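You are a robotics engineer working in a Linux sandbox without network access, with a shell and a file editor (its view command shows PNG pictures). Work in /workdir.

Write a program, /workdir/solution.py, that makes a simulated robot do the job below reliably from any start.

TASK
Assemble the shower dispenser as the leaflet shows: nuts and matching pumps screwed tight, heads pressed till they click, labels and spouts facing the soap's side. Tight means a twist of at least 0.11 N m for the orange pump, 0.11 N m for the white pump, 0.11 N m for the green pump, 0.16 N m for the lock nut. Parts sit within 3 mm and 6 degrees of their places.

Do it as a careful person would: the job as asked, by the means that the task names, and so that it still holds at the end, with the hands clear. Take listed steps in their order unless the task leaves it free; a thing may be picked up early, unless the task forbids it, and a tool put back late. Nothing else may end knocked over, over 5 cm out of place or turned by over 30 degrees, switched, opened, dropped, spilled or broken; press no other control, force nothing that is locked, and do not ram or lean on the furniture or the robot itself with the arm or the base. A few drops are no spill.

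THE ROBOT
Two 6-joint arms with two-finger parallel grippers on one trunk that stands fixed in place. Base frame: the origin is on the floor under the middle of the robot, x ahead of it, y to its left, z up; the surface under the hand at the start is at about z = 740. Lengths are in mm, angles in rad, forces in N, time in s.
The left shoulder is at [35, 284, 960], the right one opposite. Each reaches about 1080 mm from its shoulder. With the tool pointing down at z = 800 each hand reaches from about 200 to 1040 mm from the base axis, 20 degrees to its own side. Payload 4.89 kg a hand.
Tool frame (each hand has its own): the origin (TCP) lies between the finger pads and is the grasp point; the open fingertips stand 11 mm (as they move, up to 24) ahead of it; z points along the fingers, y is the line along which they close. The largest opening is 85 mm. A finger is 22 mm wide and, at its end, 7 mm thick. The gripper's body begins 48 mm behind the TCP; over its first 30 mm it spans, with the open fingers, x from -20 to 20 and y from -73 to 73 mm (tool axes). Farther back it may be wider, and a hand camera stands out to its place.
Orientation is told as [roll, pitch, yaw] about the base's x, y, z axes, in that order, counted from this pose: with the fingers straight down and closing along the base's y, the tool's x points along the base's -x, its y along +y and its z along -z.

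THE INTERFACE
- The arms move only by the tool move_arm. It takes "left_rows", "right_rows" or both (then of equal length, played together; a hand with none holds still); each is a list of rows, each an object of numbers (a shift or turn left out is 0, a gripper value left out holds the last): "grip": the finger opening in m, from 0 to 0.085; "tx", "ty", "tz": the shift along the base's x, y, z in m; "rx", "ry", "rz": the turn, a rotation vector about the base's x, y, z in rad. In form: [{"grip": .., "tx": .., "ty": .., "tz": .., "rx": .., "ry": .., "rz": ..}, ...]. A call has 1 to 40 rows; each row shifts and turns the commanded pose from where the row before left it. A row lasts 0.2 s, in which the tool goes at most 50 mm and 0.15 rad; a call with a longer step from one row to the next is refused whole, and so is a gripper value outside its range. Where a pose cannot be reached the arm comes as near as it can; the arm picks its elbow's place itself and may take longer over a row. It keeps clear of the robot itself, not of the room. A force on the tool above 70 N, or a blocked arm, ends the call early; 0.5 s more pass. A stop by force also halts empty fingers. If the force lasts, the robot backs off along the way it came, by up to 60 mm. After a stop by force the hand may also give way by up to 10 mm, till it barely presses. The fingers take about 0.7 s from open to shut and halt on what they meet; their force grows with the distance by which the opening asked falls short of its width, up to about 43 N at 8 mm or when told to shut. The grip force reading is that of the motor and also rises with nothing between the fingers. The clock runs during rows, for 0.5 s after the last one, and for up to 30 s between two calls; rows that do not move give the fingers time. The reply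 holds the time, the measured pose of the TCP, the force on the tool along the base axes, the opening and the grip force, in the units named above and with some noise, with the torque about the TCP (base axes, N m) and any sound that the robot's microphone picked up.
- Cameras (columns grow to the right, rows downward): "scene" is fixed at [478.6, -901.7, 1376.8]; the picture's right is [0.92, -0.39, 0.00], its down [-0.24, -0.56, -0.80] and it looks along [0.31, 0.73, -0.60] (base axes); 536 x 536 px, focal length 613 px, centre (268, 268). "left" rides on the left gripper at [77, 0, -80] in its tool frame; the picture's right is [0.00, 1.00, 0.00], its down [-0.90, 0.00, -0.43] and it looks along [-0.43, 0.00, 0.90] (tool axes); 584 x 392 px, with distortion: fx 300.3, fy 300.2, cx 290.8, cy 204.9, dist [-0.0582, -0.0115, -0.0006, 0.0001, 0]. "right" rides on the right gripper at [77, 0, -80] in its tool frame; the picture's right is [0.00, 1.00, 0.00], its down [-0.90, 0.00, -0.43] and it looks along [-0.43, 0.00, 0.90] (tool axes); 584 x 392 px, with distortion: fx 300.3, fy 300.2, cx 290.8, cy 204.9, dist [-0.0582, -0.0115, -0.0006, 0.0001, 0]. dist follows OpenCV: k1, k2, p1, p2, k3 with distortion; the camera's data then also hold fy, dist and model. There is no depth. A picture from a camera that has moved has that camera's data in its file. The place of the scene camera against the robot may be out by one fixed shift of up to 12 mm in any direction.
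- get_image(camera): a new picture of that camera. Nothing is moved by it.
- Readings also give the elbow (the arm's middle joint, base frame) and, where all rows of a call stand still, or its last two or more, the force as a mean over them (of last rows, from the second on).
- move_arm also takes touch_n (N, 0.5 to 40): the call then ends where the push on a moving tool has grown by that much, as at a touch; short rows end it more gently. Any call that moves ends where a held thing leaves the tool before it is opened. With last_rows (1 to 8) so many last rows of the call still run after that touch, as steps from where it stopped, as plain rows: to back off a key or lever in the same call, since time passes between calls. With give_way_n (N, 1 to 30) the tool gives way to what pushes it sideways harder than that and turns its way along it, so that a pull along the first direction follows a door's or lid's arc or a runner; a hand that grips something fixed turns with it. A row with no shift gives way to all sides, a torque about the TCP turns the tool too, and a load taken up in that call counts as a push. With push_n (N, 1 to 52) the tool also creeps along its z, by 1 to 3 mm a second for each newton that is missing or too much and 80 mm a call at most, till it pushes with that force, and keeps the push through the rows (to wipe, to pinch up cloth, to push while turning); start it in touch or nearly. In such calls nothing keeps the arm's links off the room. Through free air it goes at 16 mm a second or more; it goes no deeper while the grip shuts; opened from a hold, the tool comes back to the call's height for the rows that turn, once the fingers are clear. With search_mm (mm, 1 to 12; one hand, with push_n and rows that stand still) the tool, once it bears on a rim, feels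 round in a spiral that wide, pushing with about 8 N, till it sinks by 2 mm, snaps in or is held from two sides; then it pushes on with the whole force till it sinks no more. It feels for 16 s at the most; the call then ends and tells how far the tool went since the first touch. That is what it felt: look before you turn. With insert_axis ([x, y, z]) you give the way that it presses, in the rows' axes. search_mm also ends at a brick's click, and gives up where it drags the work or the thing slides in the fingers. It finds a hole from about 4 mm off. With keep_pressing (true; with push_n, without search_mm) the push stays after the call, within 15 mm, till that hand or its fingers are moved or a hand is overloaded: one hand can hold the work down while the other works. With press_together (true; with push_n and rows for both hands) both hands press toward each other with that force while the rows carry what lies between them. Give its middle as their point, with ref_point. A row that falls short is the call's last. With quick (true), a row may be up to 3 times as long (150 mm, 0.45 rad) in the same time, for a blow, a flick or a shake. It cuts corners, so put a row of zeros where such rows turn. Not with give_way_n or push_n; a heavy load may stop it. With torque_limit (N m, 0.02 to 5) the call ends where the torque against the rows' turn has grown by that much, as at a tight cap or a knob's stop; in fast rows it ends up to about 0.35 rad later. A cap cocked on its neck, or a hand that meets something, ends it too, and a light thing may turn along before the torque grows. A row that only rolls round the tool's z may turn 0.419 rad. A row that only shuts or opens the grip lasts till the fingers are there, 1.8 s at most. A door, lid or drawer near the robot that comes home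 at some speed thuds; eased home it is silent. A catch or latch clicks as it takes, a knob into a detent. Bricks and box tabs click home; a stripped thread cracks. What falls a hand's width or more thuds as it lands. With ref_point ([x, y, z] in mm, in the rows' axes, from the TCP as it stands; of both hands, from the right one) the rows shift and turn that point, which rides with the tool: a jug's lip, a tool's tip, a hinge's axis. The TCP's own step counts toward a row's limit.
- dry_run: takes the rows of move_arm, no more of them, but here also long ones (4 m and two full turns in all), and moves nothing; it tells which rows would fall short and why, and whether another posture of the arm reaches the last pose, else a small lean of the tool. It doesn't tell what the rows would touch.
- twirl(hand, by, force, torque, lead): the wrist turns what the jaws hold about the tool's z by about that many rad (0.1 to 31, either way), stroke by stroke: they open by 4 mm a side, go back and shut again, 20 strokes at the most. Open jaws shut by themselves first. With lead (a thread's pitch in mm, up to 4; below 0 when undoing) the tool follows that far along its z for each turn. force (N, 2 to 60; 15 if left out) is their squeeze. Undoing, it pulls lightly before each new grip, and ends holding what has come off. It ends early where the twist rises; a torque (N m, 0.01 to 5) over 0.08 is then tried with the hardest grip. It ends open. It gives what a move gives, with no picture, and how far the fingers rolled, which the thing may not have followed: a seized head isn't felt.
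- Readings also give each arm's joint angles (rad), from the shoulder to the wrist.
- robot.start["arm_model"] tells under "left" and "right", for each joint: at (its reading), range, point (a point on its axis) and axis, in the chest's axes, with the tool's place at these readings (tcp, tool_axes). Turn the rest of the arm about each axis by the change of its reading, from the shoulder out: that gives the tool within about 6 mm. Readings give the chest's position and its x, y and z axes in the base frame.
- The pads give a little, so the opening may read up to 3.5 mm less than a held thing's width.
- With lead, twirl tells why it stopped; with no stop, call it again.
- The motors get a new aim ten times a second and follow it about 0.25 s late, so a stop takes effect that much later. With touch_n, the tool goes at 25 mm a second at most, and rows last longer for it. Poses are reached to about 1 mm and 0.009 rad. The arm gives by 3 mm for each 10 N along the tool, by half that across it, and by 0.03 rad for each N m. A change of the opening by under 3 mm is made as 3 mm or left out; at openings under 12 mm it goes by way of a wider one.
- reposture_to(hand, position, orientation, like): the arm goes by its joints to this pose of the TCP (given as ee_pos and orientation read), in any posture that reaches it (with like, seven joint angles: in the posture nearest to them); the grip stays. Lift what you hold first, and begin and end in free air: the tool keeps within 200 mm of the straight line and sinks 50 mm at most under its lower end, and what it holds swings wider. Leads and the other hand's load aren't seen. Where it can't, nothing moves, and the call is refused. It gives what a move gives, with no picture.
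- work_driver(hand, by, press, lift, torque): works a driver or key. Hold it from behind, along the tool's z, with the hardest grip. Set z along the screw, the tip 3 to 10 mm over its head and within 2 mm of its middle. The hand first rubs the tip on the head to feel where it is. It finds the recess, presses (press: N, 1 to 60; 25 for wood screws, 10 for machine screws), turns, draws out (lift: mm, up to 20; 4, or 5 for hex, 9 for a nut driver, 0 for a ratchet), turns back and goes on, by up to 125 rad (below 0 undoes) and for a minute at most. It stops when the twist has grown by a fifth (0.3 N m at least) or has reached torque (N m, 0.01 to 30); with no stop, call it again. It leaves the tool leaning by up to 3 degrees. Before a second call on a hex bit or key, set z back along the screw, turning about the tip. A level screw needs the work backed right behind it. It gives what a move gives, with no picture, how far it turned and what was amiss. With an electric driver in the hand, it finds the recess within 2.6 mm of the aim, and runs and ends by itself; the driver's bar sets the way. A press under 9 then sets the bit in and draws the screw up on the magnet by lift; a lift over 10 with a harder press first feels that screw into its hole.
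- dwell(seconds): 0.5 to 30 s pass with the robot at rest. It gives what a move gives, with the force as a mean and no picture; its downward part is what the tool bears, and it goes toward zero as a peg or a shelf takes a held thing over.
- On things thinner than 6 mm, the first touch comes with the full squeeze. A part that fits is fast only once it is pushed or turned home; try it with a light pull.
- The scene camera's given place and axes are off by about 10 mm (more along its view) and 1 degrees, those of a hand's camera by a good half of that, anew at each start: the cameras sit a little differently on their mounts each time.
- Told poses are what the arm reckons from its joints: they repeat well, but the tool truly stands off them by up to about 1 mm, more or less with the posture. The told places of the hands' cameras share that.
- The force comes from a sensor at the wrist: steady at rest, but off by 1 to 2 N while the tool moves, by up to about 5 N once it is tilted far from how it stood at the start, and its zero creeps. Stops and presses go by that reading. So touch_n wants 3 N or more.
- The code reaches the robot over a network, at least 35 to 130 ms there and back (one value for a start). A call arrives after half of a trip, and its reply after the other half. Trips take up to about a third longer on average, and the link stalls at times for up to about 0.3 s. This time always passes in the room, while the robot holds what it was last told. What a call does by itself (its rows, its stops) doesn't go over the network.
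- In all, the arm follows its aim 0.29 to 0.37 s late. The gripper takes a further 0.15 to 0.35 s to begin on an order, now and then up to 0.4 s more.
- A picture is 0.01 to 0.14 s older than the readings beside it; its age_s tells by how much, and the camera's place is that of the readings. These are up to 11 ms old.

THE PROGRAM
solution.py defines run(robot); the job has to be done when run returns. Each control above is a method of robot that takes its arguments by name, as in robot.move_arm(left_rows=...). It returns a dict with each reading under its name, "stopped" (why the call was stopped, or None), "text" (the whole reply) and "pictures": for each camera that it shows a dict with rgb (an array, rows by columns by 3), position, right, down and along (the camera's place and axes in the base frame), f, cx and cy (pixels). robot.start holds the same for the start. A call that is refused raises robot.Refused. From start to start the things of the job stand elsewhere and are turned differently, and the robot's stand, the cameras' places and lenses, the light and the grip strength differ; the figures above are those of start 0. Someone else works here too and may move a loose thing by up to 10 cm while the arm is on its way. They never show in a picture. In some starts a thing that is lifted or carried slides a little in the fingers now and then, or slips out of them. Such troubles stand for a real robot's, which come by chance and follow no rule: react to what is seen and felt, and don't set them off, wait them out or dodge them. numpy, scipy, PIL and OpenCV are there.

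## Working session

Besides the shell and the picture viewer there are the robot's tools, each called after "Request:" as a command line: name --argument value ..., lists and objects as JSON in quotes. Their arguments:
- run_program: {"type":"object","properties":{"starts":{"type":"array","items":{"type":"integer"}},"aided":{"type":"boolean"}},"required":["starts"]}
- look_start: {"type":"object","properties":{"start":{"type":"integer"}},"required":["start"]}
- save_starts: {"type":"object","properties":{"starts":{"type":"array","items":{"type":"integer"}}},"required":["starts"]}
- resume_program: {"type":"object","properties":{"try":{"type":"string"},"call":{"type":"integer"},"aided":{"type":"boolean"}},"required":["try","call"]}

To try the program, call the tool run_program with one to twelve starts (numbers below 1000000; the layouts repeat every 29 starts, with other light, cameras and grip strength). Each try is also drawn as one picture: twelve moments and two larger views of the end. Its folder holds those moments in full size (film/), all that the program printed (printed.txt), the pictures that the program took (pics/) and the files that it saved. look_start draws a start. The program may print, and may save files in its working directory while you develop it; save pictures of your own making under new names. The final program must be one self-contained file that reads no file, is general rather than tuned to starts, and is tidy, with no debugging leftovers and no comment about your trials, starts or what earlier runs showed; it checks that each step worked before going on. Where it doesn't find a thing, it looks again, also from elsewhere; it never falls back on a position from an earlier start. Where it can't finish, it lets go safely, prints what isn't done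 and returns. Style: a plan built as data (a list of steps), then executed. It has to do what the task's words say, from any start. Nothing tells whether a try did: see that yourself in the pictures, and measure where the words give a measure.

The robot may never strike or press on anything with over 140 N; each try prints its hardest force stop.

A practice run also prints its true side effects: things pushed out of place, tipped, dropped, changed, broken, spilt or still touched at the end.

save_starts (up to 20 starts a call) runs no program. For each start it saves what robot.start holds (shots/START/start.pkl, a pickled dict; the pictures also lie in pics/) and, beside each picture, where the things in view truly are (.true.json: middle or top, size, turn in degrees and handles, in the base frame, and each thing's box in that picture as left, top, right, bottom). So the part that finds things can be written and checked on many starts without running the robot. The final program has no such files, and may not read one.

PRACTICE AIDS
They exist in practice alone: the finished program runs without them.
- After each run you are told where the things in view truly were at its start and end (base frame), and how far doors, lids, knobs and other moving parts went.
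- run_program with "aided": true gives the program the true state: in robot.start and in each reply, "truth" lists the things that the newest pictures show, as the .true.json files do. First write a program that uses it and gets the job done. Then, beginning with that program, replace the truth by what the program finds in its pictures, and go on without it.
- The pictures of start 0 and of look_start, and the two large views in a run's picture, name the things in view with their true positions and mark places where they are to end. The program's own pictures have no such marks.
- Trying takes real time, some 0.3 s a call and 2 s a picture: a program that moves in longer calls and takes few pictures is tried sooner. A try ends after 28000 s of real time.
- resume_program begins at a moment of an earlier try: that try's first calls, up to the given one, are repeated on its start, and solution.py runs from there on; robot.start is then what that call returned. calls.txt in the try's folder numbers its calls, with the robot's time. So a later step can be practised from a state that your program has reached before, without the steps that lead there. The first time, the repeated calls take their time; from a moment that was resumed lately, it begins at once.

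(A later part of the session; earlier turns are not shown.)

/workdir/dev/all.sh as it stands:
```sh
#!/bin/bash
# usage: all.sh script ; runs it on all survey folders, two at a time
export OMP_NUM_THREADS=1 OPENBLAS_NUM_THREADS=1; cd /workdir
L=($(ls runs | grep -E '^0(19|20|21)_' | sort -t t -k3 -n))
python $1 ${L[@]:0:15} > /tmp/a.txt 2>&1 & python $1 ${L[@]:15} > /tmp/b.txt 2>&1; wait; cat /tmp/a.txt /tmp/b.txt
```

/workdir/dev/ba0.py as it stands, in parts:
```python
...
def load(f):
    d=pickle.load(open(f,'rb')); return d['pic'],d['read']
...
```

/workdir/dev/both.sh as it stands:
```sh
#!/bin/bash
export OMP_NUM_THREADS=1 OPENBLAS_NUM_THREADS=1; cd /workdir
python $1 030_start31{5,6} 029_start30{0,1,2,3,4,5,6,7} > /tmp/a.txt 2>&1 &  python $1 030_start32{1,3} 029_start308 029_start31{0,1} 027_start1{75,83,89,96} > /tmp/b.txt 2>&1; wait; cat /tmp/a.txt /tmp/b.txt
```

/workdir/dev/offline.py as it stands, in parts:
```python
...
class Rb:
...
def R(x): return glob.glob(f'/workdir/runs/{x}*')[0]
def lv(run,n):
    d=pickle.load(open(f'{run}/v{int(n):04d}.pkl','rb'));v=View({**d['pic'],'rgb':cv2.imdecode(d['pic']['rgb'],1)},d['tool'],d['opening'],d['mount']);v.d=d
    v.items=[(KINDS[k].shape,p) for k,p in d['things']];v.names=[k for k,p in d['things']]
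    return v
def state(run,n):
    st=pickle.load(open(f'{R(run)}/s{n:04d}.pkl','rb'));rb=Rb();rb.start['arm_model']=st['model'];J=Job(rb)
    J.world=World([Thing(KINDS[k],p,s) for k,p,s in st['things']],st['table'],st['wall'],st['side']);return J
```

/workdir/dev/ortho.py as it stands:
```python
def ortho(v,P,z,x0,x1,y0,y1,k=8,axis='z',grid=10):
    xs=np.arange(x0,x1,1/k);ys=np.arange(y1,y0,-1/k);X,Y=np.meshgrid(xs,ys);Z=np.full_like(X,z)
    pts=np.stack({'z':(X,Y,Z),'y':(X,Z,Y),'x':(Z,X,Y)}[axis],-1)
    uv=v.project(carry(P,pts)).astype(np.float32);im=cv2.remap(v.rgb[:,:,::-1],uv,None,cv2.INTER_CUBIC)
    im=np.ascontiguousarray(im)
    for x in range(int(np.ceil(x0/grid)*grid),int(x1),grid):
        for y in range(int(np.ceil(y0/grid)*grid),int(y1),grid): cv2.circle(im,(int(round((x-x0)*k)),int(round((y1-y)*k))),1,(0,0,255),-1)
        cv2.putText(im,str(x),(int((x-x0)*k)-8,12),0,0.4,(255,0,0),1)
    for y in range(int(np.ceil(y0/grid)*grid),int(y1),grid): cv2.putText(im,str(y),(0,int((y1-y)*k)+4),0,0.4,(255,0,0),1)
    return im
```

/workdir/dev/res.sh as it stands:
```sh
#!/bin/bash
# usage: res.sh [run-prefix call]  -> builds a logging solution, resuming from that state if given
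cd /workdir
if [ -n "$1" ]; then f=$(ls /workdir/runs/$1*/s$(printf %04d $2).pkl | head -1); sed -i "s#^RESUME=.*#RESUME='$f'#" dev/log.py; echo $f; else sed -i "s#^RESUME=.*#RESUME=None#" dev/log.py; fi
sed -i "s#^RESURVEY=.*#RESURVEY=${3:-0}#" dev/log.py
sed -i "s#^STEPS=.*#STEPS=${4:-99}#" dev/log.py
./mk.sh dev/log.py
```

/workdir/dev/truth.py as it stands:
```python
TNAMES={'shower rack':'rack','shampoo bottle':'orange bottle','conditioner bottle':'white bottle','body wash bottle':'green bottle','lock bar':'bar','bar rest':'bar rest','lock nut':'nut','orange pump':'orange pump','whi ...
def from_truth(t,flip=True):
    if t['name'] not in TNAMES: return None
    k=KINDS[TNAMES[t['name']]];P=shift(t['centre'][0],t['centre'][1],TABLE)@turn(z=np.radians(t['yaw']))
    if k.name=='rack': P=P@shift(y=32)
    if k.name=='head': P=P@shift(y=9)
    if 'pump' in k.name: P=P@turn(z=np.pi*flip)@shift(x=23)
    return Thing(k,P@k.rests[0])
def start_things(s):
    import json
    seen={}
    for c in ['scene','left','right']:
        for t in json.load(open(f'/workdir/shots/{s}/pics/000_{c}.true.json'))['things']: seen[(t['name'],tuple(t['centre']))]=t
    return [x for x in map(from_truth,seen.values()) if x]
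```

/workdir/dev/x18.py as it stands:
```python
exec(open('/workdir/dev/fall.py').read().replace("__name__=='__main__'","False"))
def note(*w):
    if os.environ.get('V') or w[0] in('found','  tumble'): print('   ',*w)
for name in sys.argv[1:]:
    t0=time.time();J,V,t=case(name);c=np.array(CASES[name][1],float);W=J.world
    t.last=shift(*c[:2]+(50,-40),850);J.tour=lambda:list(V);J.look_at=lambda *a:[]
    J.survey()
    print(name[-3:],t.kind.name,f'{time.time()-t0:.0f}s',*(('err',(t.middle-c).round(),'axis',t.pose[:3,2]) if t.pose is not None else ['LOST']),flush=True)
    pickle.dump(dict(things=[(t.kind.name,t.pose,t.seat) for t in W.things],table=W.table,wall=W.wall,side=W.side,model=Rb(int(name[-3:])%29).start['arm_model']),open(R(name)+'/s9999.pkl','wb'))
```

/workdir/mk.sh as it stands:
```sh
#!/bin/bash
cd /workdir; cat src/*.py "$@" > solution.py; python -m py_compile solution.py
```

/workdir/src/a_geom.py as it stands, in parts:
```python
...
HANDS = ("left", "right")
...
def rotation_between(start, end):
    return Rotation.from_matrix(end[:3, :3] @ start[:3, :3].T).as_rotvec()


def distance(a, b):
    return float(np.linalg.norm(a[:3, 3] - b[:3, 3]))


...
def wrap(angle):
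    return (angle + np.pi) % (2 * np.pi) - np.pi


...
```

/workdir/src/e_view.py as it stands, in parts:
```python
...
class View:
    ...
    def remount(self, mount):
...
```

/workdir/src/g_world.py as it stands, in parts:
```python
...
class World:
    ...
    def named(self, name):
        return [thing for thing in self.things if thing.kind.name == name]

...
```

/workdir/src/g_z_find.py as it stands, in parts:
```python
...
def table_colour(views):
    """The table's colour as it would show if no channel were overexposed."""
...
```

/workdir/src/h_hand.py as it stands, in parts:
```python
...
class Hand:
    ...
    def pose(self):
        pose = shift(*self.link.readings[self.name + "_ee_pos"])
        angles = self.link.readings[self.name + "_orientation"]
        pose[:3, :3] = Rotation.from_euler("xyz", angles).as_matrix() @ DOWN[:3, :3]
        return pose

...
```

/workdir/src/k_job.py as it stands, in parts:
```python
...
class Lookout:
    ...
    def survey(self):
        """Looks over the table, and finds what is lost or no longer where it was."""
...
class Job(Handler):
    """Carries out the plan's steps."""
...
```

```bash
cd /workdir; export OMP_NUM_THREADS=1 OPENBLAS_NUM_THREADS=1; cat dev/offline.py; dev/res.sh; cat > dev/x39.py <<'E'
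exec(open('/workdir/dev/offline.py').read())
def note(*w):
    if os.environ.get('V'): print('   ',*w)
for name in sys.argv[1:]:
    t0=time.time();run=R(name);sn=min(int(f[-8:-4]) for f in glob.glob(run+'/s*.pkl'))
    ref=state(name,sn).world;ns=sorted(int(f[-8:-4]) for f in glob.glob(run+'/v*.pkl'))
    V=[lv(run,n) for n in ns if n<=sn][:24]
    st=pickle.load(open(run+f'/s{sn:04d}.pkl','rb'))
    for h,m in zip(HANDS,st['mounts']):
        own=[v for v in V if v.d['hand']==h];w=table_colour(own)
        for v in own: v.wood=w;v.remount(m)
    J=Job(Rb(int(name.split('start')[1])%29));tours=[]
    J.tour=lambda:(tours.append(1),list(V))[1];J.look_at=lambda *a:[];J.survey();out=[]
    for t in J.world.things:
        if t.pose is None: out.append(t.kind.name+' LOST');continue
        g=min(ref.named(t.kind.name),key=lambda x:distance(x.pose,t.pose));k=t.kind
        a=abs(wrap(np.linalg.norm(rotation_between(g.pose,t.pose))*k.turns))/k.turns
        if distance(g.pose,t.pose)>1.5 or a>0.1 and k.turns<6: out.append(f'{k.name} off {distance(g.pose,t.pose):.1f} {a:.2f} z{t.pose[2,2]:.1f}')
    print(name,f'{time.time()-t0:.0f}s tours {len(tours)}',out,flush=True)
E
L=($(ls runs | grep -E '^03[346]_')); python dev/x39.py ${L[@]:0:18} > /tmp/a.txt 2>&1 & python dev/x39.py ${L[@]:18} > /tmp/b.txt 2>&1; wait; cat /tmp/a.txt /tmp/b.txt
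```

```text
exec(open('/workdir/dev/common.py').read());exec(src(*'abcdefghijklm'))
exec(open('/workdir/dev/ortho.py').read());exec(open('/workdir/dev/truth.py').read())
np.set_printoptions(suppress=True,linewidth=170,precision=2)
class Rb:
    def __init__(s,n=0): s.start=pickle.load(open(f'/workdir/shots/{n}/start.pkl','rb'))
def survey_data(run):
    d=pickle.load(open(run+'/data.pkl','rb'));V=[]
    cache=run+'/mounts.pkl';M=pickle.load(open(cache,'rb')) if os.path.exists(cache) else {}
    for h in HANDS:
        ss=[s for s in d['store'] if s['hand']==h]
        vs=[View({**s['pic'],'rgb':cv2.imdecode(s['pic']['rgb'],1)},s['tool'],s['opening'],np.eye(4)) for s in ss]
        if h not in M: M[h]=calibrate(vs)
        for v in vs: v.remount(M[h]);v.hand=h
        w=table_colour(vs)
        for v in vs: v.wood=w
        V+=vs
    pickle.dump(M,open(cache,'wb'))
    T=d['things'];return V,list(T.values() if isinstance(T,dict) else T)
def saved_world(run):
    st=pickle.load(open(run+'/world.pkl','rb'))
    W=World([Thing(KINDS[k],p,s) for k,p,s in st['things']],st['table'],st['wall'])
    b=W.named('bar')[0];W.things.append(Thing(KINDS['bar rest'],shift(*b.pose[:2,3],TABLE)@turn(z=yaw_of(b.pose))))
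    return W
def R(x): return glob.glob(f'/workdir/runs/{x}*')[0]
def lv(run,n):
    d=pickle.load(open(f'{run}/v{int(n):04d}.pkl','rb'));v=View({**d['pic'],'rgb':cv2.imdecode(d['pic']['rgb'],1)},d['tool'],d['opening'],d['mount']);v.d=d
    v.items=[(KINDS[k].shape,p) for k,p in d['things']];v.names=[k for k,p in d['things']]
    return v
def state(run,n):
    st=pickle.load(open(f'{R(run)}/s{n:04d}.pkl','rb'));rb=Rb();rb.start['arm_model']=st['model'];J=Job(rb)
    J.world=World([Thing(KINDS[k],p,s) for k,p,s in st['things']],st['table'],st['wall'],st['side']);return J
033_start203 25s tours 1 []
033_start204 23s tours 1 []
033_start205 26s tours 1 []
033_start206 25s tours 1 []
033_start207 25s tours 1 []
033_start208 24s tours 1 []
033_start209 25s tours 1 []
033_start210 23s tours 1 []
033_start211 25s tours 1 []
033_start212 24s tours 1 []
033_start213 25s tours 1 []
033_start214 25s tours 1 []
034_start215 25s tours 1 []
034_start216 25s tours 1 []
034_start217 25s tours 1 []
034_start218 25s tours 1 []
034_start219 22s tours 1 []
034_start220 23s tours 1 []
034_start221 25s tours 1 []
034_start222 24s tours 1 []
034_start223 23s tours 1 []
034_start224 24s tours 1 []
034_start225 24s tours 1 []
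034_start226 25s tours 1 []
036_start227 23s tours 1 []
036_start228 23s tours 1 []
036_start229 24s tours 1 []
036_start230 24s tours 1 []
036_start231 24s tours 1 []
036_start232 25s tours 1 []
036_start233 26s tours 1 []
036_start234 24s tours 1 []
036_start235 24s tours 1 []
036_start236 25s tours 1 []
036_start237 26s tours 1 []
036_start238 24s tours 1 []
```

```bash
cd /workdir; dev/both.sh dev/x18.py | grep -v "^    "
```

```text
315 white bottle 28s err [-1. -0.  2.] axis [-0.09  1.   -0.02]
316 white bottle 27s err [ 1. -1.  1.] axis [ 0.07  0.97 -0.24]
300 orange bottle 31s err [1. 0. 1.] axis [ 0.98 -0.2   0.  ]
301 green bottle 7s err [-0. -0. -0.] axis [ 0.97 -0.24  0.01]
302 green bottle 8s err [1. 1. 0.] axis [ 0.96  0.29 -0.  ]
303 orange bottle 28s err [-0.  0.  0.] axis [0. 0. 1.]
304 white bottle 26s err [ 0. -1.  1.] axis [-0.86  0.5  -0.12]
305 orange bottle 28s err [0. 0. 0.] axis [-0.   -0.01  1.  ]
306 bar 5s err [ 0. -1.  0.] axis [0. 0. 1.]
307 white bottle 29s err [1. 0. 1.] axis [ 0.05 -1.   -0.01]
321 bar 25s err [ 0.  1. -1.] axis [ 0.01 -0.    1.  ]
323 white bottle 28s err [-1. -0.  2.] axis [-0.01  1.   -0.03]
308 green bottle 26s err [ 1. -0.  0.] axis [-0.02  0.    1.  ]
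310 green bottle 8s err [-0. -0.  0.] axis [0. 0. 1.]
311 green bottle 27s err [-0.  0. -0.] axis [ 0. -0.  1.]
175 white bottle 28s err [ 1. -0. -0.] axis [-0.01  0.    1.  ]
183 bar 26s err [-0.  0.  0.] axis [0.01 0.08 1.  ]
189 orange bottle 28s err [0. 0. 0.] axis [0.01 0.   1.  ]
196 bar 32s err [ 1.  1. -0.] axis [-0.04 -0.    1.  ]
```

```bash
cd /workdir; dev/all.sh dev/dry.py | cut -c1-200
```

```text
0 20s | oB:r wB:r gB:r bar:r nut:r nut:r oP:r wP:r wP:r gP:r head:l head:l head:r head:l head:r dish:l soap:r
1 20s | oB:r wB:r gB:r bar:r nut:l nut:r oP:r wP:r gP:r head:l head:r head:l head:r dish:l soap:r soap:l
2 23s | oB:r wB:r gB:r bar:r nut:l nut:r oP:r wP:r gP:r gP:r head:l head:l head:r head:l head:r dish:l soap:l soap:l
3 22s | oB:r wB:r gB:r bar:l nut:l nut:r oP:l wP:r wP:r gP:r gP:r head:l head:l head:l dish:l soap:l
4 21s | oB:r wB:r gB:r bar:r nut:r wP:r nut:r oP:r wP:r gP:r gP:l head:l head:r head:l head:r dish:l soap:l
5 20s | oB:r wB:r gB:l bar:r nut:r nut:l nut:r oP:r wP:r gP:r head:l head:l head:l head:r dish:l soap:l
6 21s | oB:l wB:r gB:r bar:r nut:l nut:r oP:r oP:r wP:r wP:r gP:r head:l head:l head:l dish:l soap:l soap:l
7 29s | oB:r wB:r gB:r bar:r PULL63 head:l nut:l soap:r nut:l nut:l nut:r nut:r oP:r oP:l wP:l wP:r gP:r head:r head:l head:r head:l head:r dish:l soap:r soap:l
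8 17s | oB:r wB:r gB:r bar:r nut:r nut:r oP:r wP:r wP:r gP:r head:l head:r head:l head:r dish:r soap:l
9 16s | oB:r wB:r gB:r bar:r nut:l nut:r oP:r wP:r wP:l gP:r head:l head:l head:l head:r dish:l soap:l
10 20s | oB:r wB:r gB:r bar:r nut:l nut:r nut:r oP:l wP:r gP:r head:l head:r head:l head:r head:r dish:l soap:l
11 19s | oB:r wB:r gB:r bar:r nut:l nut:r oP:r wP:r wP:l gP:r gP:l head:l head:l head:r head:r head:r dish:l soap:l
12 16s | oB:r wB:r gB:r bar:r nut:r nut:r oP:r oP:l wP:r gP:r head:l head:l head:r head:l head:r dish:l soap:l
13 25s | oB:r wB:r gB:r bar:r nut:l nut:r oP:r oP:l wP:r wP:l gP:r gP:l head:l head:l head:r head:l head:r dish:r dish:l soap:l
14 19s | oB:r wB:r gB:r bar:r nut:r nut:r oP:r wP:r wP:r gP:r head:r head:l head:r head:l head:r dish:l soap:l
15 21s | oB:l wB:r gB:r bar:r nut:l nut:r oP:r oP:r wP:r gP:r head:r head:l head:r head:r head:r dish:l soap:r
16 21s | oB:l wB:r gB:r bar:r nut:r nut:r nut:r oP:r oP:l wP:r gP:r head:l head:l head:r head:l head:r dish:l soap:l
17 26s | oB:r wB:r gB:r NOVIEW bar:l PULL35 nut:r nut:r NOVIEW oP:r wP:r gP:r head:l head:l head:l dish:l soap:l
18 19s | oB:r wB:r gB:r bar:r nut:r nut:r oP:r oP:l wP:r gP:l head:l head:r head:r dish:l soap:r
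19 17s | oB:r wB:r gB:r bar:r nut:r nut:r oP:r wP:r gP:r head:r head:r head:l head:r dish:l soap:l
20 21s | oB:r wB:r gB:r bar:r nut:r nut:r oP:r oP:l wP:r gP:r head:l head:l head:r head:r head:r dish:l soap:l
21 20s | oB:r wB:r gB:r bar:r nut:l nut:r oP:r oP:r wP:r wP:r gP:l head:l head:l head:r head:r dish:l soap:l
22 24s | oB:l wB:r gB:r bar:r nut:l nut:r nut:r oP:r oP:r wP:r wP:r gP:r gP:r head:l head:l head:l dish:l soap:l
23 25s nut:r | oB:r wB:r gB:r bar:r nut:r nut:r oP:r oP:l wP:r wP:l gP:r gP:l head:l head:l head:r head:l head:r dish:l soap:r
24 19s | oB:r wB:r gB:r bar:r nut:r nut:l nut:r nut:r oP:r wP:r gP:l gP:l head:l head:l head:l head:r dish:l soap:l
25 23s soap:r | oB:r wB:r gB:r bar:r nut:l nut:l nut:r oP:r wP:r gP:r gP:r head:l head:l head:r head:l head:r dish:l soap:l
26 17s | oB:l wB:r gB:r bar:r nut:l nut:r oP:r wP:l gP:r gP:l head:l head:l head:l head:r dish:l soap:l soap:r
27 18s | oB:r wB:r gB:l bar:r nut:l nut:r nut:r oP:r oP:r wP:r wP:l gP:r head:l head:r head:l head:r dish:l soap:l
28 15s | oB:r wB:r gB:r bar:r nut:r nut:r oP:r wP:r gP:r head:l head:r head:l head:r dish:l soap:r
```

```bash
cd /workdir; dev/res.sh; grep -n "^RESU\|^STEPS" solution.py; rm -rf src_old4; cp -r src src_old4
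```

```text
2086:RESUME=None
2087:STEPS=99
2088:RESURVEY=0
```

Request:
run_program --starts '[239,240,241,242,243,244,245,246,247,248,249,250]' --aided false

```text
start 239: the program ran to its end; ended at 2227 s after 661 calls; force stops 0; side effects: none; picture: runs/039_start239/film.png
truly, at the start (base frame, mm): shower rack middle [871.0, -113.0, 803.0], turned -91.0 degrees; shampoo bottle middle [1024.0, -241.0, 803.0], turned -26.0 degrees; conditioner bottle middle [834.0, -552.0, 803.0], turned -52.0 degrees; body wash bottle middle [880.0, -367.0, 803.0], turned 67.0 degrees; lock bar middle [753.0, 114.0, 754.0], turned -90.0 degrees; teal soap dish middle [889.0, 142.0, 748.0], turned 22.0 degrees; pink soap middle [1003.0, -78.0, 751.0], turned -141.0 degrees; orange pump middle [713.0, -461.0, 754.0], turned -127.0 degrees; pump head middle [985.0, 22.0, 750.0], turned 4.0 degrees; white pump middle [751.0, -200.0, 754.0], turned 180.0 degrees; pump head middle [889.0, 220.0, 750.0], turned 9.0 degrees; green pump middle [975.0, -545.0, 754.0], turned -85.0 degrees; pump head middle [750.0, -72.0, 750.0], turned 68.0 degrees; lock nut middle [759.0, -133.0, 747.0], turned 171.0 degrees; lock nut middle [710.0, -297.0, 747.0], turned 87.0 degrees; pump holder middle [786.0, -377.0, 777.0], turned -92.0 degrees
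truly, at the end (base frame, mm): shower rack middle [801.0, -113.0, 803.0], turned -91.0 degrees; shampoo bottle middle [836.0, -41.0, 809.0], turned -92.0 degrees; conditioner bottle middle [834.0, -113.0, 809.0], turned -91.0 degrees; body wash bottle middle [832.0, -185.0, 809.0], turned -93.0 degrees; lock bar middle [833.0, -114.0, 849.0], turned -91.0 degrees; teal soap dish middle [768.0, -111.0, 754.0], turned 89.0 degrees; pink soap middle [768.0, -112.0, 761.0], turned -91.0 degrees; orange pump middle [836.0, -41.0, 844.0], turned 145.0 degrees; pump head middle [823.0, -185.0, 894.0], turned -91.0 degrees; white pump middle [834.0, -113.0, 844.0], turned 60.0 degrees; pump head middle [827.0, -41.0, 894.0], turned -92.0 degrees; green pump middle [832.0, -185.0, 844.0], turned -122.0 degrees; pump head middle [825.0, -113.0, 894.0], turned -91.0 degrees; lock nut middle [836.0, 13.0, 858.0], turned 64.0 degrees; lock nut middle [831.0, -239.0, 858.0], turned 104.0 degrees
[268] Mishap: the orange pump is not where it was
calls 661, real 2928s, cpu 101s

start 240: the program ran to its end; ended at 1844 s after 555 calls; force stops 0; side effects: none; picture: runs/039_start240/film.png
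truly, at the start (base frame, mm): shower rack middle [774.0, -103.0, 803.0], turned -91.0 degrees; shampoo bottle middle [775.0, -449.0, 803.0], turned -30.0 degrees; conditioner bottle middle [767.0, -559.0, 803.0], turned 124.0 degrees; body wash bottle middle [896.0, -423.0, 803.0], turned 35.0 degrees; lock bar middle [643.0, 112.0, 754.0], turned -92.0 degrees; teal soap dish middle [798.0, 167.0, 748.0], turned -75.0 degrees; pink soap middle [895.0, 102.0, 751.0], turned -90.0 degrees; orange pump middle [700.0, -558.0, 754.0], turned 136.0 degrees; pump head middle [943.0, 247.0, 750.0], turned 16.0 degrees; white pump middle [595.0, -510.0, 754.0], turned -179.0 degrees; pump head middle [901.0, -85.0, 750.0], turned 150.0 degrees; green pump middle [852.0, -528.0, 754.0], turned 71.0 degrees; pump head middle [719.0, 240.0, 750.0], turned -162.0 degrees; lock nut middle [899.0, -271.0, 747.0], turned 168.0 degrees; lock nut middle [819.0, -310.0, 747.0], turned -87.0 degrees; bar rest middle [643.0, 112.0, 746.0], turned -92.0 degrees
truly, at the end (base frame, mm): shower rack middle [774.0, -102.0, 803.0], turned -91.0 degrees; shampoo bottle middle [807.0, -31.0, 809.0], turned -92.0 degrees; conditioner bottle middle [806.0, -103.0, 809.0], turned -93.0 degrees; body wash bottle middle [805.0, -175.0, 809.0], turned -90.0 degrees; lock bar middle [806.0, -104.0, 849.0], turned -91.0 degrees; teal soap dish middle [739.0, -102.0, 754.0], turned -91.0 degrees; pink soap middle [741.0, -103.0, 761.0], turned -91.0 degrees; orange pump middle [807.0, -31.0, 844.0], turned 68.0 degrees; pump head middle [796.0, -175.0, 894.0], turned -91.0 degrees; white pump middle [806.0, -103.0, 844.0], turned 54.0 degrees; pump head middle [797.0, -102.0, 894.0], turned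 -92.0 degrees; green pump middle [805.0, -175.0, 844.0], turned -165.0 degrees; pump head middle [798.0, -32.0, 894.0], turned -89.0 degrees; lock nut middle [808.0, 23.0, 858.0], turned 178.0 degrees; lock nut middle [804.0, -229.0, 858.0], turned -125.0 degrees; pump holder middle [659.0, -419.0, 777.0], turned -83.0 degrees
[83] Mishap: the white bottle slipped out of the fingers
calls 555, real 2513s, cpu 92s

start 241: the program ran to its end; ended at 1542 s after 450 calls; force stops 0; side effects: none; picture: runs/039_start241/film.png
truly, at the start (base frame, mm): shower rack middle [776.0, -3.0, 803.0], turned -90.0 degrees; shampoo bottle middle [882.0, -308.0, 803.0], turned 163.0 degrees; conditioner bottle middle [754.0, -477.0, 803.0], turned -142.0 degrees; body wash bottle middle [933.0, -115.0, 803.0], turned 30.0 degrees; lock bar middle [662.0, 229.0, 754.0], turned -92.0 degrees; teal soap dish middle [799.0, 236.0, 748.0], turned 161.0 degrees; pink soap middle [912.0, 181.0, 751.0], turned -90.0 degrees; orange pump middle [882.0, -410.0, 754.0], turned 54.0 degrees; pump head middle [647.0, 16.0, 750.0], turned -145.0 degrees; white pump middle [737.0, -216.0, 754.0], turned 132.0 degrees; pump head middle [941.0, 64.0, 750.0], turned -16.0 degrees; green pump middle [722.0, -265.0, 754.0], turned -31.0 degrees; pump head middle [850.0, 354.0, 750.0], turned -171.0 degrees; lock nut middle [812.0, -215.0, 747.0], turned 137.0 degrees; lock nut middle [637.0, -66.0, 747.0], turned 63.0 degrees; bar rest middle [662.0, 229.0, 746.0], turned -92.0 degrees
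truly, at the end (base frame, mm): shower rack middle [776.0, -5.0, 803.0], turned -93.0 degrees; shampoo bottle middle [813.0, 65.0, 809.0], turned -94.0 degrees; conditioner bottle middle [809.0, -7.0, 809.0], turned -93.0 degrees; body wash bottle middle [804.0, -78.0, 809.0], turned -94.0 degrees; lock bar middle [809.0, -6.0, 849.0], turned -93.0 degrees; teal soap dish middle [741.0, -2.0, 754.0], turned -93.0 degrees; pink soap middle [742.0, -5.0, 761.0], turned -93.0 degrees; orange pump middle [813.0, 65.0, 844.0], turned -169.0 degrees; pump head middle [804.0, 65.0, 894.0], turned -91.0 degrees; white pump middle [809.0, -7.0, 844.0], turned 95.0 degrees; pump head middle [795.0, -78.0, 894.0], turned -96.0 degrees; green pump middle [804.0, -78.0, 844.0], turned -52.0 degrees; pump head middle [800.0, -6.0, 894.0], turned -92.0 degrees; lock nut middle [800.0, -132.0, 858.0], turned 142.0 degrees; lock nut middle [815.0, 119.0, 858.0], turned 83.0 degrees
calls 450, real 2158s, cpu 70s

start 242: the program ran to its end; ended at 1630 s after 460 calls; force stops 0; side effects: none; picture: runs/039_start242/film.png
truly, at the start (base frame, mm): shower rack middle [763.0, -15.0, 803.0], turned -90.0 degrees; shampoo bottle middle [902.0, -198.0, 803.0], turned 88.0 degrees; conditioner bottle middle [903.0, -298.0, 803.0], turned -7.0 degrees; body wash bottle middle [824.0, -227.0, 803.0], turned 158.0 degrees; lock bar middle [650.0, 219.0, 754.0], turned -87.0 degrees; teal soap dish middle [911.0, 244.0, 748.0], turned -62.0 degrees; pink soap middle [815.0, 198.0, 751.0], turned -78.0 degrees; orange pump middle [589.0, -165.0, 754.0], turned 147.0 degrees; pump head middle [809.0, 306.0, 750.0], turned -42.0 degrees; white pump middle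 [641.0, 6.0, 754.0], turned 7.0 degrees; pump head middle [892.0, -28.0, 750.0], turned -111.0 degrees; green pump middle [770.0, -457.0, 754.0], turned -75.0 degrees; pump head middle [927.0, 32.0, 750.0], turned -50.0 degrees; lock nut middle [944.0, -102.0, 747.0], turned 119.0 degrees; lock nut middle [647.0, -72.0, 747.0], turned -102.0 degrees; pump holder middle [668.0, -285.0, 777.0], turned -82.0 degrees
truly, at the end (base frame, mm): shower rack middle [763.0, -15.0, 803.0], turned -90.0 degrees; shampoo bottle middle [795.0, 56.0, 809.0], turned -89.0 degrees; conditioner bottle middle [795.0, -15.0, 809.0], turned -90.0 degrees; body wash bottle middle [795.0, -87.0, 809.0], turned -91.0 degrees; lock bar middle [794.0, -16.0, 849.0], turned -90.0 degrees; teal soap dish middle [728.0, -16.0, 754.0], turned -90.0 degrees; pink soap middle [727.0, -17.0, 761.0], turned 91.0 degrees; orange pump middle [795.0, 56.0, 844.0], turned 137.0 degrees; pump head middle [786.0, 56.0, 894.0], turned -91.0 degrees; white pump middle [795.0, -15.0, 844.0], turned 88.0 degrees; pump head middle [786.0, -15.0, 894.0], turned -91.0 degrees; green pump middle [795.0, -87.0, 844.0], turned 31.0 degrees; pump head middle [786.0, -87.0, 894.0], turned -89.0 degrees; lock nut middle [795.0, -141.0, 858.0], turned 70.0 degrees; lock nut middle [795.0, 111.0, 858.0], turned -95.0 degrees
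calls 460, real 2239s, cpu 74s

start 243: the program ran to its end; ended at 1903 s after 588 calls; force stops 0; side effects: none; picture: runs/039_start243/film.png
truly, at the start (base frame, mm): shower rack middle [767.0, -64.0, 803.0], turned -91.0 degrees; shampoo bottle middle [908.0, -178.0, 803.0], turned 135.0 degrees; conditioner bottle middle [732.0, -507.0, 803.0], turned -22.0 degrees; body wash bottle middle [854.0, -489.0, 803.0], turned -113.0 degrees; lock bar middle [659.0, 151.0, 754.0], turned -88.0 degrees; teal soap dish middle [888.0, 254.0, 748.0], turned 31.0 degrees; pink soap middle [836.0, 159.0, 751.0], turned 9.0 degrees; orange pump middle [633.0, -306.0, 755.0], turned -155.0 degrees; pump head middle [921.0, 96.0, 750.0], turned 73.0 degrees; white pump middle [900.0, -323.0, 754.0], turned 175.0 degrees; pump head middle [915.0, -43.0, 750.0], turned -31.0 degrees; green pump middle [648.0, -384.0, 754.0], turned -155.0 degrees; pump head middle [745.0, 253.0, 750.0], turned -53.0 degrees; lock nut middle [733.0, 154.0, 747.0], turned 175.0 degrees; lock nut middle [652.0, -505.0, 747.0], turned 150.0 degrees; bar rest middle [659.0, 151.0, 746.0], turned -88.0 degrees
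truly, at the end (base frame, mm): shower rack middle [767.0, -63.0, 803.0], turned -91.0 degrees; shampoo bottle middle [800.0, 8.0, 809.0], turned -91.0 degrees; conditioner bottle middle [799.0, -64.0, 809.0], turned -92.0 degrees; body wash bottle middle [798.0, -136.0, 809.0], turned -90.0 degrees; lock bar middle [799.0, -64.0, 849.0], turned -91.0 degrees; teal soap dish middle [732.0, -62.0, 754.0], turned 89.0 degrees; pink soap middle [731.0, -64.0, 761.0], turned 89.0 degrees; orange pump middle [800.0, 8.0, 844.0], turned -158.0 degrees; pump head middle [790.0, -63.0, 894.0], turned -93.0 degrees; white pump middle [799.0, -64.0, 844.0], turned -42.0 degrees; pump head middle [789.0, -136.0, 894.0], turned -91.0 degrees; green pump middle [798.0, -136.0, 844.0], turned 84.0 degrees; pump head middle [791.0, 8.0, 894.0], turned -92.0 degrees; lock nut middle [800.0, 62.0, 858.0], turned -167.0 degrees; lock nut middle [797.0, -190.0, 858.0], turned 150.0 degrees
[135] Mishap: the fingers missed the nut
calls 588, real 2603s, cpu 90s

start 244: the program ran to its end; ended at 1716 s after 535 calls; force stops 0; side effects: none; picture: runs/039_start244/film.png
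truly, at the start (base frame, mm): shower rack middle [770.0, -102.0, 803.0], turned -92.0 degrees; shampoo bottle middle [794.0, -335.0, 803.0], turned -49.0 degrees; conditioner bottle middle [690.0, -548.0, 803.0], turned 36.0 degrees; body wash bottle middle [826.0, -423.0, 803.0], turned 68.0 degrees; lock bar middle [652.0, 120.0, 754.0], turned -92.0 degrees; teal soap dish middle [884.0, 233.0, 748.0], turned -3.0 degrees; pink soap middle [785.0, 134.0, 751.0], turned -123.0 degrees; orange pump middle [874.0, -150.0, 754.0], turned 52.0 degrees; pump head middle [901.0, 141.0, 750.0], turned 91.0 degrees; white pump middle [889.0, -505.0, 754.0], turned -7.0 degrees; pump head middle [850.0, 155.0, 750.0], turned 174.0 degrees; green pump middle [659.0, -95.0, 754.0], turned -53.0 degrees; pump head middle [898.0, 54.0, 750.0], turned 29.0 degrees; lock nut middle [880.0, -274.0, 747.0], turned -156.0 degrees; lock nut middle [918.0, -456.0, 747.0], turned 123.0 degrees; pump holder middle [695.0, -395.0, 777.0], turned -90.0 degrees
truly, at the end (base frame, mm): shower rack middle [769.0, -102.0, 803.0], turned -92.0 degrees; shampoo bottle middle [804.0, -31.0, 809.0], turned -93.0 degrees; conditioner bottle middle [801.0, -103.0, 809.0], turned -93.0 degrees; body wash bottle middle [799.0, -175.0, 809.0], turned -93.0 degrees; lock bar middle [802.0, -103.0, 849.0], turned -92.0 degrees; teal soap dish middle [734.0, -100.0, 754.0], turned -92.0 degrees; pink soap middle [735.0, -103.0, 761.0], turned -92.0 degrees; orange pump middle [804.0, -31.0, 844.0], turned 177.0 degrees; pump head middle [795.0, -31.0, 894.0], turned -90.0 degrees; white pump middle [801.0, -103.0, 844.0], turned 146.0 degrees; pump head middle [790.0, -175.0, 894.0], turned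 -92.0 degrees; green pump middle [799.0, -175.0, 844.0], turned 73.0 degrees; pump head middle [792.0, -102.0, 894.0], turned -95.0 degrees; lock nut middle [797.0, -229.0, 858.0], turned 92.0 degrees; lock nut middle [806.0, 23.0, 858.0], turned 73.0 degrees
[214] Mishap: the orange pump is not where it was
calls 535, real 2348s, cpu 87s

start 245: the program ran to its end; ended at 1116 s after 533 calls; force stops 0; side effects: none; picture: runs/039_start245/film.png
truly, at the start (base frame, mm): shower rack middle [764.0, -69.0, 803.0], turned -90.0 degrees; shampoo bottle middle [785.0, -294.0, 803.0], turned -97.0 degrees; conditioner bottle middle [839.0, -523.0, 803.0], turned -74.0 degrees; body wash bottle middle [629.0, -169.0, 803.0], turned -20.0 degrees; lock bar middle [670.0, 157.0, 754.0], turned -90.0 degrees; teal soap dish middle [928.0, -29.0, 748.0], turned -48.0 degrees; pink soap middle [835.0, 248.0, 751.0], turned 50.0 degrees; orange pump middle [617.0, -336.0, 754.0], turned -129.0 degrees; pump head middle [897.0, 89.0, 750.0], turned -9.0 degrees; white pump middle [857.0, -327.0, 754.0], turned -175.0 degrees; pump head middle [852.0, 111.0, 750.0], turned -174.0 degrees; green pump middle [768.0, -426.0, 754.0], turned -69.0 degrees; pump head middle [740.0, 129.0, 750.0], turned -157.0 degrees; lock nut middle [920.0, -235.0, 747.0], turned 65.0 degrees; lock nut middle [627.0, -31.0, 747.0], turned 161.0 degrees; bar rest middle [670.0, 157.0, 746.0], turned -90.0 degrees
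truly, at the end (base frame, mm): shower rack middle [764.0, -68.0, 803.0], turned -90.0 degrees; shampoo bottle middle [796.0, 4.0, 809.0], turned -89.0 degrees; conditioner bottle middle [796.0, -68.0, 809.0], turned -90.0 degrees; body wash bottle middle [797.0, -140.0, 809.0], turned -90.0 degrees; lock bar middle [654.0, -91.0, 750.0], turned -78.0 degrees; teal soap dish middle [928.0, -29.0, 748.0], turned -48.0 degrees; pink soap middle [835.0, 248.0, 751.0], turned 50.0 degrees; orange pump middle [617.0, -336.0, 754.0], turned -129.0 degrees; pump head middle [897.0, 89.0, 750.0], turned -9.0 degrees; white pump middle [857.0, -327.0, 754.0], turned -175.0 degrees; pump head middle [852.0, 111.0, 750.0], turned -174.0 degrees; green pump middle [768.0, -426.0, 754.0], turned -69.0 degrees; pump head middle [740.0, 129.0, 750.0], turned -157.0 degrees; lock nut middle [920.0, -235.0, 747.0], turned 65.0 degrees; lock nut middle [618.0, -32.0, 749.0], turned 177.0 degrees
[99] Mishap: the green bottle slipped out of the fingers
[181] Mishap: the bar slipped out of the fingers
[232] Mishap: there is no room for the hand
[282] Mishap: there is no room for the hand
[332] Mishap: there is no room for the hand
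[382] Mishap: there is no room for the hand
[432] Mishap: there is no room for the hand
[482] Mishap: there is no room for the hand
[532] Mishap: there is no room for the hand
[532] Giving up (too many mishaps). Not done: lay the bar at x = 0 mm of the rack; draw the white bottle at x = 0 mm of the rack; screw the nut at x = -126 mm of the rack; screw the nut at x = 126 mm of the rack; screw the orange pump at x = -72 mm of the rack; screw the white pump at x = 0 mm of the rack; screw the green pump at x = 72 mm of the rack; press the head at x = -72 mm of the rack; press the head at x = 0 mm of the rack; press the head at x = 72 mm of the rack; lay the dish at x = 0 mm of the rack; lay the soap at x = 0 mm of the rack
calls 533, real 1291s, cpu 141s

start 246: the program ran to its end; ended at 1592 s after 454 calls; force stops 0; side effects: none; picture: runs/039_start246/film.png
truly, at the start (base frame, mm): shower rack middle [763.0, -165.0, 803.0], turned -90.0 degrees; shampoo bottle middle [896.0, -481.0, 803.0], turned -151.0 degrees; conditioner bottle middle [731.0, -634.0, 803.0], turned 74.0 degrees; body wash bottle middle [857.0, -390.0, 803.0], turned 79.0 degrees; lock bar middle [654.0, 74.0, 754.0], turned -90.0 degrees; teal soap dish middle [914.0, 86.0, 748.0], turned 15.0 degrees; pink soap middle [804.0, 66.0, 751.0], turned -105.0 degrees; orange pump middle [776.0, -454.0, 754.0], turned -115.0 degrees; pump head middle [927.0, -20.0, 750.0], turned 34.0 degrees; white pump middle [628.0, -567.0, 762.0], turned -68.0 degrees; pump head middle [904.0, -84.0, 750.0], turned 105.0 degrees; green pump middle [622.0, -197.0, 754.0], turned 112.0 degrees; pump head middle [751.0, 180.0, 750.0], turned 50.0 degrees; lock nut middle [779.0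, -361.0, 747.0], turned -53.0 degrees; lock nut middle [848.0, -566.0, 747.0], turned -121.0 degrees; pump holder middle [680.0, -490.0, 777.0], turned -94.0 degrees
truly, at the end (base frame, mm): shower rack middle [763.0, -165.0, 803.0], turned -90.0 degrees; shampoo bottle middle [796.0, -93.0, 809.0], turned -90.0 degrees; conditioner bottle middle [796.0, -165.0, 809.0], turned -90.0 degrees; body wash bottle middle [796.0, -237.0, 809.0], turned -91.0 degrees; lock bar middle [795.0, -165.0, 849.0], turned -90.0 degrees; teal soap dish middle [729.0, -165.0, 754.0], turned 90.0 degrees; pink soap middle [728.0, -165.0, 761.0], turned -88.0 degrees; orange pump middle [796.0, -93.0, 844.0], turned 88.0 degrees; pump head middle [787.0, -237.0, 894.0], turned -90.0 degrees; white pump middle [796.0, -165.0, 844.0], turned 21.0 degrees; pump head middle [787.0, -93.0, 894.0], turned -89.0 degrees; green pump middle [796.0, -237.0, 844.0], turned 16.0 degrees; pump head middle [787.0, -165.0, 894.0], turned -90.0 degrees; lock nut middle [795.0, -291.0, 858.0], turned -106.0 degrees; lock nut middle [795.0, -39.0, 858.0], turned -118.0 degrees; pump holder middle [680.0, -490.0, 777.0], turned -94.0 degrees
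calls 454, real 2159s, cpu 73s

start 247: the program ran to its end; ended at 1574 s after 464 calls; force stops 0; side effects: none; picture: runs/039_start247/film.png
truly, at the start (base frame, mm): shower rack middle [763.0, -165.0, 803.0], turned -90.0 degrees; shampoo bottle middle [641.0, -232.0, 803.0], turned 15.0 degrees; conditioner bottle middle [929.0, -525.0, 803.0], turned 26.0 degrees; body wash bottle middle [829.0, -387.0, 803.0], turned 88.0 degrees; lock bar middle [664.0, 57.0, 754.0], turned -89.0 degrees; teal soap dish middle [791.0, 48.0, 748.0], turned -80.0 degrees; pink soap middle [919.0, -211.0, 751.0], turned -10.0 degrees; orange pump middle [890.0, -295.0, 754.0], turned 0.0 degrees; pump head middle [913.0, 9.0, 750.0], turned 142.0 degrees; white pump middle [889.0, -398.0, 754.0], turned 108.0 degrees; pump head middle [905.0, -100.0, 750.0], turned 104.0 degrees; green pump middle [721.0, -420.0, 754.0], turned -99.0 degrees; pump head middle [827.0, 174.0, 750.0], turned 75.0 degrees; lock nut middle [650.0, -161.0, 747.0], turned 53.0 degrees; lock nut middle [624.0, -114.0, 747.0], turned 95.0 degrees; pump holder middle [682.0, -493.0, 777.0], turned -76.0 degrees
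truly, at the end (base frame, mm): shower rack middle [763.0, -165.0, 803.0], turned -90.0 degrees; shampoo bottle middle [795.0, -93.0, 809.0], turned -91.0 degrees; conditioner bottle middle [796.0, -165.0, 809.0], turned -89.0 degrees; body wash bottle middle [796.0, -237.0, 809.0], turned -91.0 degrees; lock bar middle [795.0, -165.0, 849.0], turned -90.0 degrees; teal soap dish middle [730.0, -165.0, 754.0], turned 90.0 degrees; pink soap middle [730.0, -166.0, 761.0], turned -90.0 degrees; orange pump middle [795.0, -93.0, 844.0], turned -151.0 degrees; pump head middle [787.0, -236.0, 894.0], turned -91.0 degrees; white pump middle [796.0, -165.0, 844.0], turned 119.0 degrees; pump head middle [786.0, -93.0, 894.0], turned -90.0 degrees; green pump middle [796.0, -237.0, 844.0], turned -137.0 degrees; pump head middle [787.0, -164.0, 894.0], turned -92.0 degrees; lock nut middle [795.0, -291.0, 858.0], turned -6.0 degrees; lock nut middle [795.0, -39.0, 858.0], turned 97.0 degrees; pump holder middle [682.0, -493.0, 777.0], turned -76.0 degrees
calls 464, real 2091s, cpu 73s

start 248: the program ran to its end; ended at 2143 s after 744 calls; force stops 0; side effects: none; picture: runs/039_start248/film.png
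truly, at the start (base frame, mm): shower rack middle [777.0, -68.0, 803.0], turned -87.0 degrees; shampoo bottle middle [930.0, 8.0, 803.0], turned -37.0 degrees; conditioner bottle middle [837.0, -498.0, 803.0], turned 172.0 degrees; body wash bottle middle [889.0, -336.0, 803.0], turned -148.0 degrees; lock bar middle [659.0, 173.0, 754.0], turned -93.0 degrees; teal soap dish middle [798.0, 202.0, 748.0], turned 88.0 degrees; pink soap middle [938.0, 118.0, 751.0], turned -95.0 degrees; orange pump middle [670.0, -465.0, 754.0], turned 32.0 degrees; pump head middle [949.0, 254.0, 750.0], turned 150.0 degrees; white pump middle [797.0, -430.0, 754.0], turned 147.0 degrees; pump head middle [887.0, 291.0, 750.0], turned -177.0 degrees; green pump middle [625.0, -278.0, 754.0], turned -23.0 degrees; pump head middle [766.0, 290.0, 750.0], turned -40.0 degrees; lock nut middle [677.0, -499.0, 747.0], turned 153.0 degrees; lock nut middle [949.0, -205.0, 747.0], turned 74.0 degrees; bar rest middle [659.0, 173.0, 746.0], turned -93.0 degrees
truly, at the end (base frame, mm): shower rack middle [777.0, -68.0, 803.0], turned -87.0 degrees; shampoo bottle middle [805.0, 5.0, 809.0], turned -88.0 degrees; conditioner bottle middle [809.0, -66.0, 809.0], turned -88.0 degrees; body wash bottle middle [812.0, -138.0, 809.0], turned -86.0 degrees; lock bar middle [810.0, -65.0, 849.0], turned -87.0 degrees; teal soap dish middle [798.0, 202.0, 748.0], turned 88.0 degrees; pink soap middle [938.0, 118.0, 751.0], turned -95.0 degrees; orange pump middle [805.0, 5.0, 844.0], turned 49.0 degrees; pump head middle [971.0, 208.0, 749.0], turned 138.0 degrees; white pump middle [809.0, -66.0, 844.0], turned -73.0 degrees; pump head middle [800.0, -67.0, 894.0], turned -87.0 degrees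; green pump middle [812.0, -138.0, 844.0], turned -95.0 degrees; pump head middle [796.0, 5.0, 894.0], turned -87.0 degrees; lock nut middle [802.0, 60.0, 858.0], turned 164.0 degrees; lock nut middle [816.0, -192.0, 858.0], turned 29.0 degrees
[391] Mishap: the head slipped out of the fingers
[443] Mishap: there is no room for the hand
[493] Mishap: there is no room for the hand
[543] Mishap: there is no room for the hand
[593] Mishap: there is no room for the hand
[643] Mishap: there is no room for the hand
[693] Mishap: there is no room for the hand
[743] Mishap: there is no room for the hand
[743] Giving up (too many mishaps). Not done: press the head at x = 72 mm of the rack; lay the dish at x = 0 mm of the rack; lay the soap at x = 0 mm of the rack
calls 744, real 2679s, cpu 115s

start 249: the program ran to its end; ended at 1615 s after 442 calls; force stops 0; side effects: none; picture: runs/039_start249/film.png
truly, at the start (base frame, mm): shower rack middle [785.0, 49.0, 803.0], turned 91.0 degrees; shampoo bottle middle [908.0, -94.0, 803.0], turned -163.0 degrees; conditioner bottle middle [790.0, -178.0, 803.0], turned -39.0 degrees; body wash bottle middle [909.0, -180.0, 803.0], turned -109.0 degrees; lock bar middle [660.0, 282.0, 754.0], turned -89.0 degrees; teal soap dish middle [825.0, 335.0, 748.0], turned 27.0 degrees; pink soap middle [920.0, 80.0, 751.0], turned 89.0 degrees; orange pump middle [630.0, -55.0, 754.0], turned 32.0 degrees; pump head middle [926.0, 198.0, 750.0], turned -170.0 degrees; white pump middle [819.0, -367.0, 754.0], turned 100.0 degrees; pump head middle [787.0, 240.0, 750.0], turned 56.0 degrees; green pump middle [883.0, -303.0, 754.0], turned 133.0 degrees; pump head middle [649.0, 79.0, 750.0], turned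 70.0 degrees; lock nut middle [642.0, 2.0, 747.0], turned 16.0 degrees; lock nut middle [610.0, -173.0, 747.0], turned -139.0 degrees; pump holder middle [695.0, -245.0, 777.0], turned -90.0 degrees
truly, at the end (base frame, mm): shower rack middle [749.0, 47.0, 803.0], turned 88.0 degrees; shampoo bottle middle [715.0, -25.0, 809.0], turned 89.0 degrees; conditioner bottle middle [716.0, 48.0, 809.0], turned 88.0 degrees; body wash bottle middle [719.0, 119.0, 809.0], turned 88.0 degrees; lock bar middle [717.0, 48.0, 849.0], turned -92.0 degrees; teal soap dish middle [783.0, 45.0, 754.0], turned -92.0 degrees; pink soap middle [782.0, 47.0, 761.0], turned -92.0 degrees; orange pump middle [715.0, -25.0, 844.0], turned 123.0 degrees; pump head middle [726.0, 48.0, 894.0], turned 89.0 degrees; white pump middle [716.0, 48.0, 844.0], turned 35.0 degrees; pump head middle [724.0, -25.0, 894.0], turned 88.0 degrees; green pump middle [719.0, 119.0, 844.0], turned 150.0 degrees; pump head middle [728.0, 119.0, 894.0], turned 89.0 degrees; lock nut middle [720.0, 174.0, 858.0], turned -29.0 degrees; lock nut middle [713.0, -78.0, 858.0], turned -124.0 degrees
calls 442, real 2239s, cpu 80s

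start 250: the program ran to its end; ended at 2491 s after 885 calls; force stops 0; side effects: shower pump0 on the floor; picture: runs/039_start250/film.png
truly, at the start (base frame, mm): shower rack middle [763.0, -65.0, 803.0], turned -90.0 degrees; shampoo bottle middle [783.0, -499.0, 803.0], turned -93.0 degrees; conditioner bottle middle [678.0, -526.0, 803.0], turned -13.0 degrees; body wash bottle middle [902.0, -410.0, 803.0], turned 112.0 degrees; lock bar middle [649.0, 163.0, 754.0], turned -92.0 degrees; teal soap dish middle [910.0, 195.0, 748.0], turned 169.0 degrees; pink soap middle [782.0, 221.0, 751.0], turned 127.0 degrees; orange pump middle [803.0, -327.0, 754.0], turned -114.0 degrees; pump head middle [899.0, -108.0, 750.0], turned -156.0 degrees; white pump middle [819.0, -279.0, 752.0], turned 27.0 degrees; pump head middle [732.0, 128.0, 750.0], turned -84.0 degrees; green pump middle [643.0, -118.0, 754.0], turned -5.0 degrees; pump head middle [637.0, -40.0, 750.0], turned 80.0 degrees; lock nut middle [630.0, -336.0, 747.0], turned 82.0 degrees; lock nut middle [789.0, -386.0, 747.0], turned 58.0 degrees; bar rest middle [649.0, 163.0, 746.0], turned -92.0 degrees
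truly, at the end (base frame, mm): shower rack middle [763.0, -65.0, 803.0], turned -90.0 degrees; shampoo bottle middle [795.0, 7.0, 809.0], turned -90.0 degrees; conditioner bottle middle [795.0, -65.0, 809.0], turned -90.0 degrees; body wash bottle middle [796.0, -137.0, 809.0], turned -90.0 degrees; lock bar middle [795.0, -65.0, 849.0], turned -90.0 degrees; teal soap dish middle [910.0, 195.0, 748.0], turned 169.0 degrees; pink soap middle [782.0, 221.0, 751.0], turned 127.0 degrees; orange pump middle [681.0, 45.0, 15.0], turned 127.0 degrees; pump head middle [899.0, -108.0, 750.0], turned -156.0 degrees; white pump middle [804.0, -280.0, 755.0], turned 175.0 degrees; pump head middle [732.0, 128.0, 750.0], turned -84.0 degrees; green pump middle [643.0, -118.0, 754.0], turned -5.0 degrees; pump head middle [637.0, -40.0, 750.0], turned 80.0 degrees; lock nut middle [795.0, 61.0, 858.0], turned 88.0 degrees; lock nut middle [795.0, -191.0, 858.0], turned 71.0 degrees
[185] Mishap: the orange pump slipped out of the fingers
[284] Mishap: no orange pump or no rack is in sight
[384] Mishap: no orange pump or no rack is in sight
[484] Mishap: no orange pump or no rack is in sight
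[584] Mishap: no orange pump or no rack is in sight
[684] Mishap: no orange pump or no rack is in sight
[784] Mishap: no orange pump or no rack is in sight
[884] Mishap: no orange pump or no rack is in sight
[884] Giving up (too many mishaps). Not done: screw the orange pump at x = -72 mm of the rack; screw the white pump at x = 0 mm of the rack; screw the green pump at x = 72 mm of the rack; press the head at x = -72 mm of the rack; press the head at x = 0 mm of the rack; press the head at x = 72 mm of the rack; lay the dish at x = 0 mm of the rack; lay the soap at x = 0 mm of the rack
calls 885, real 3336s, cpu 819s
```

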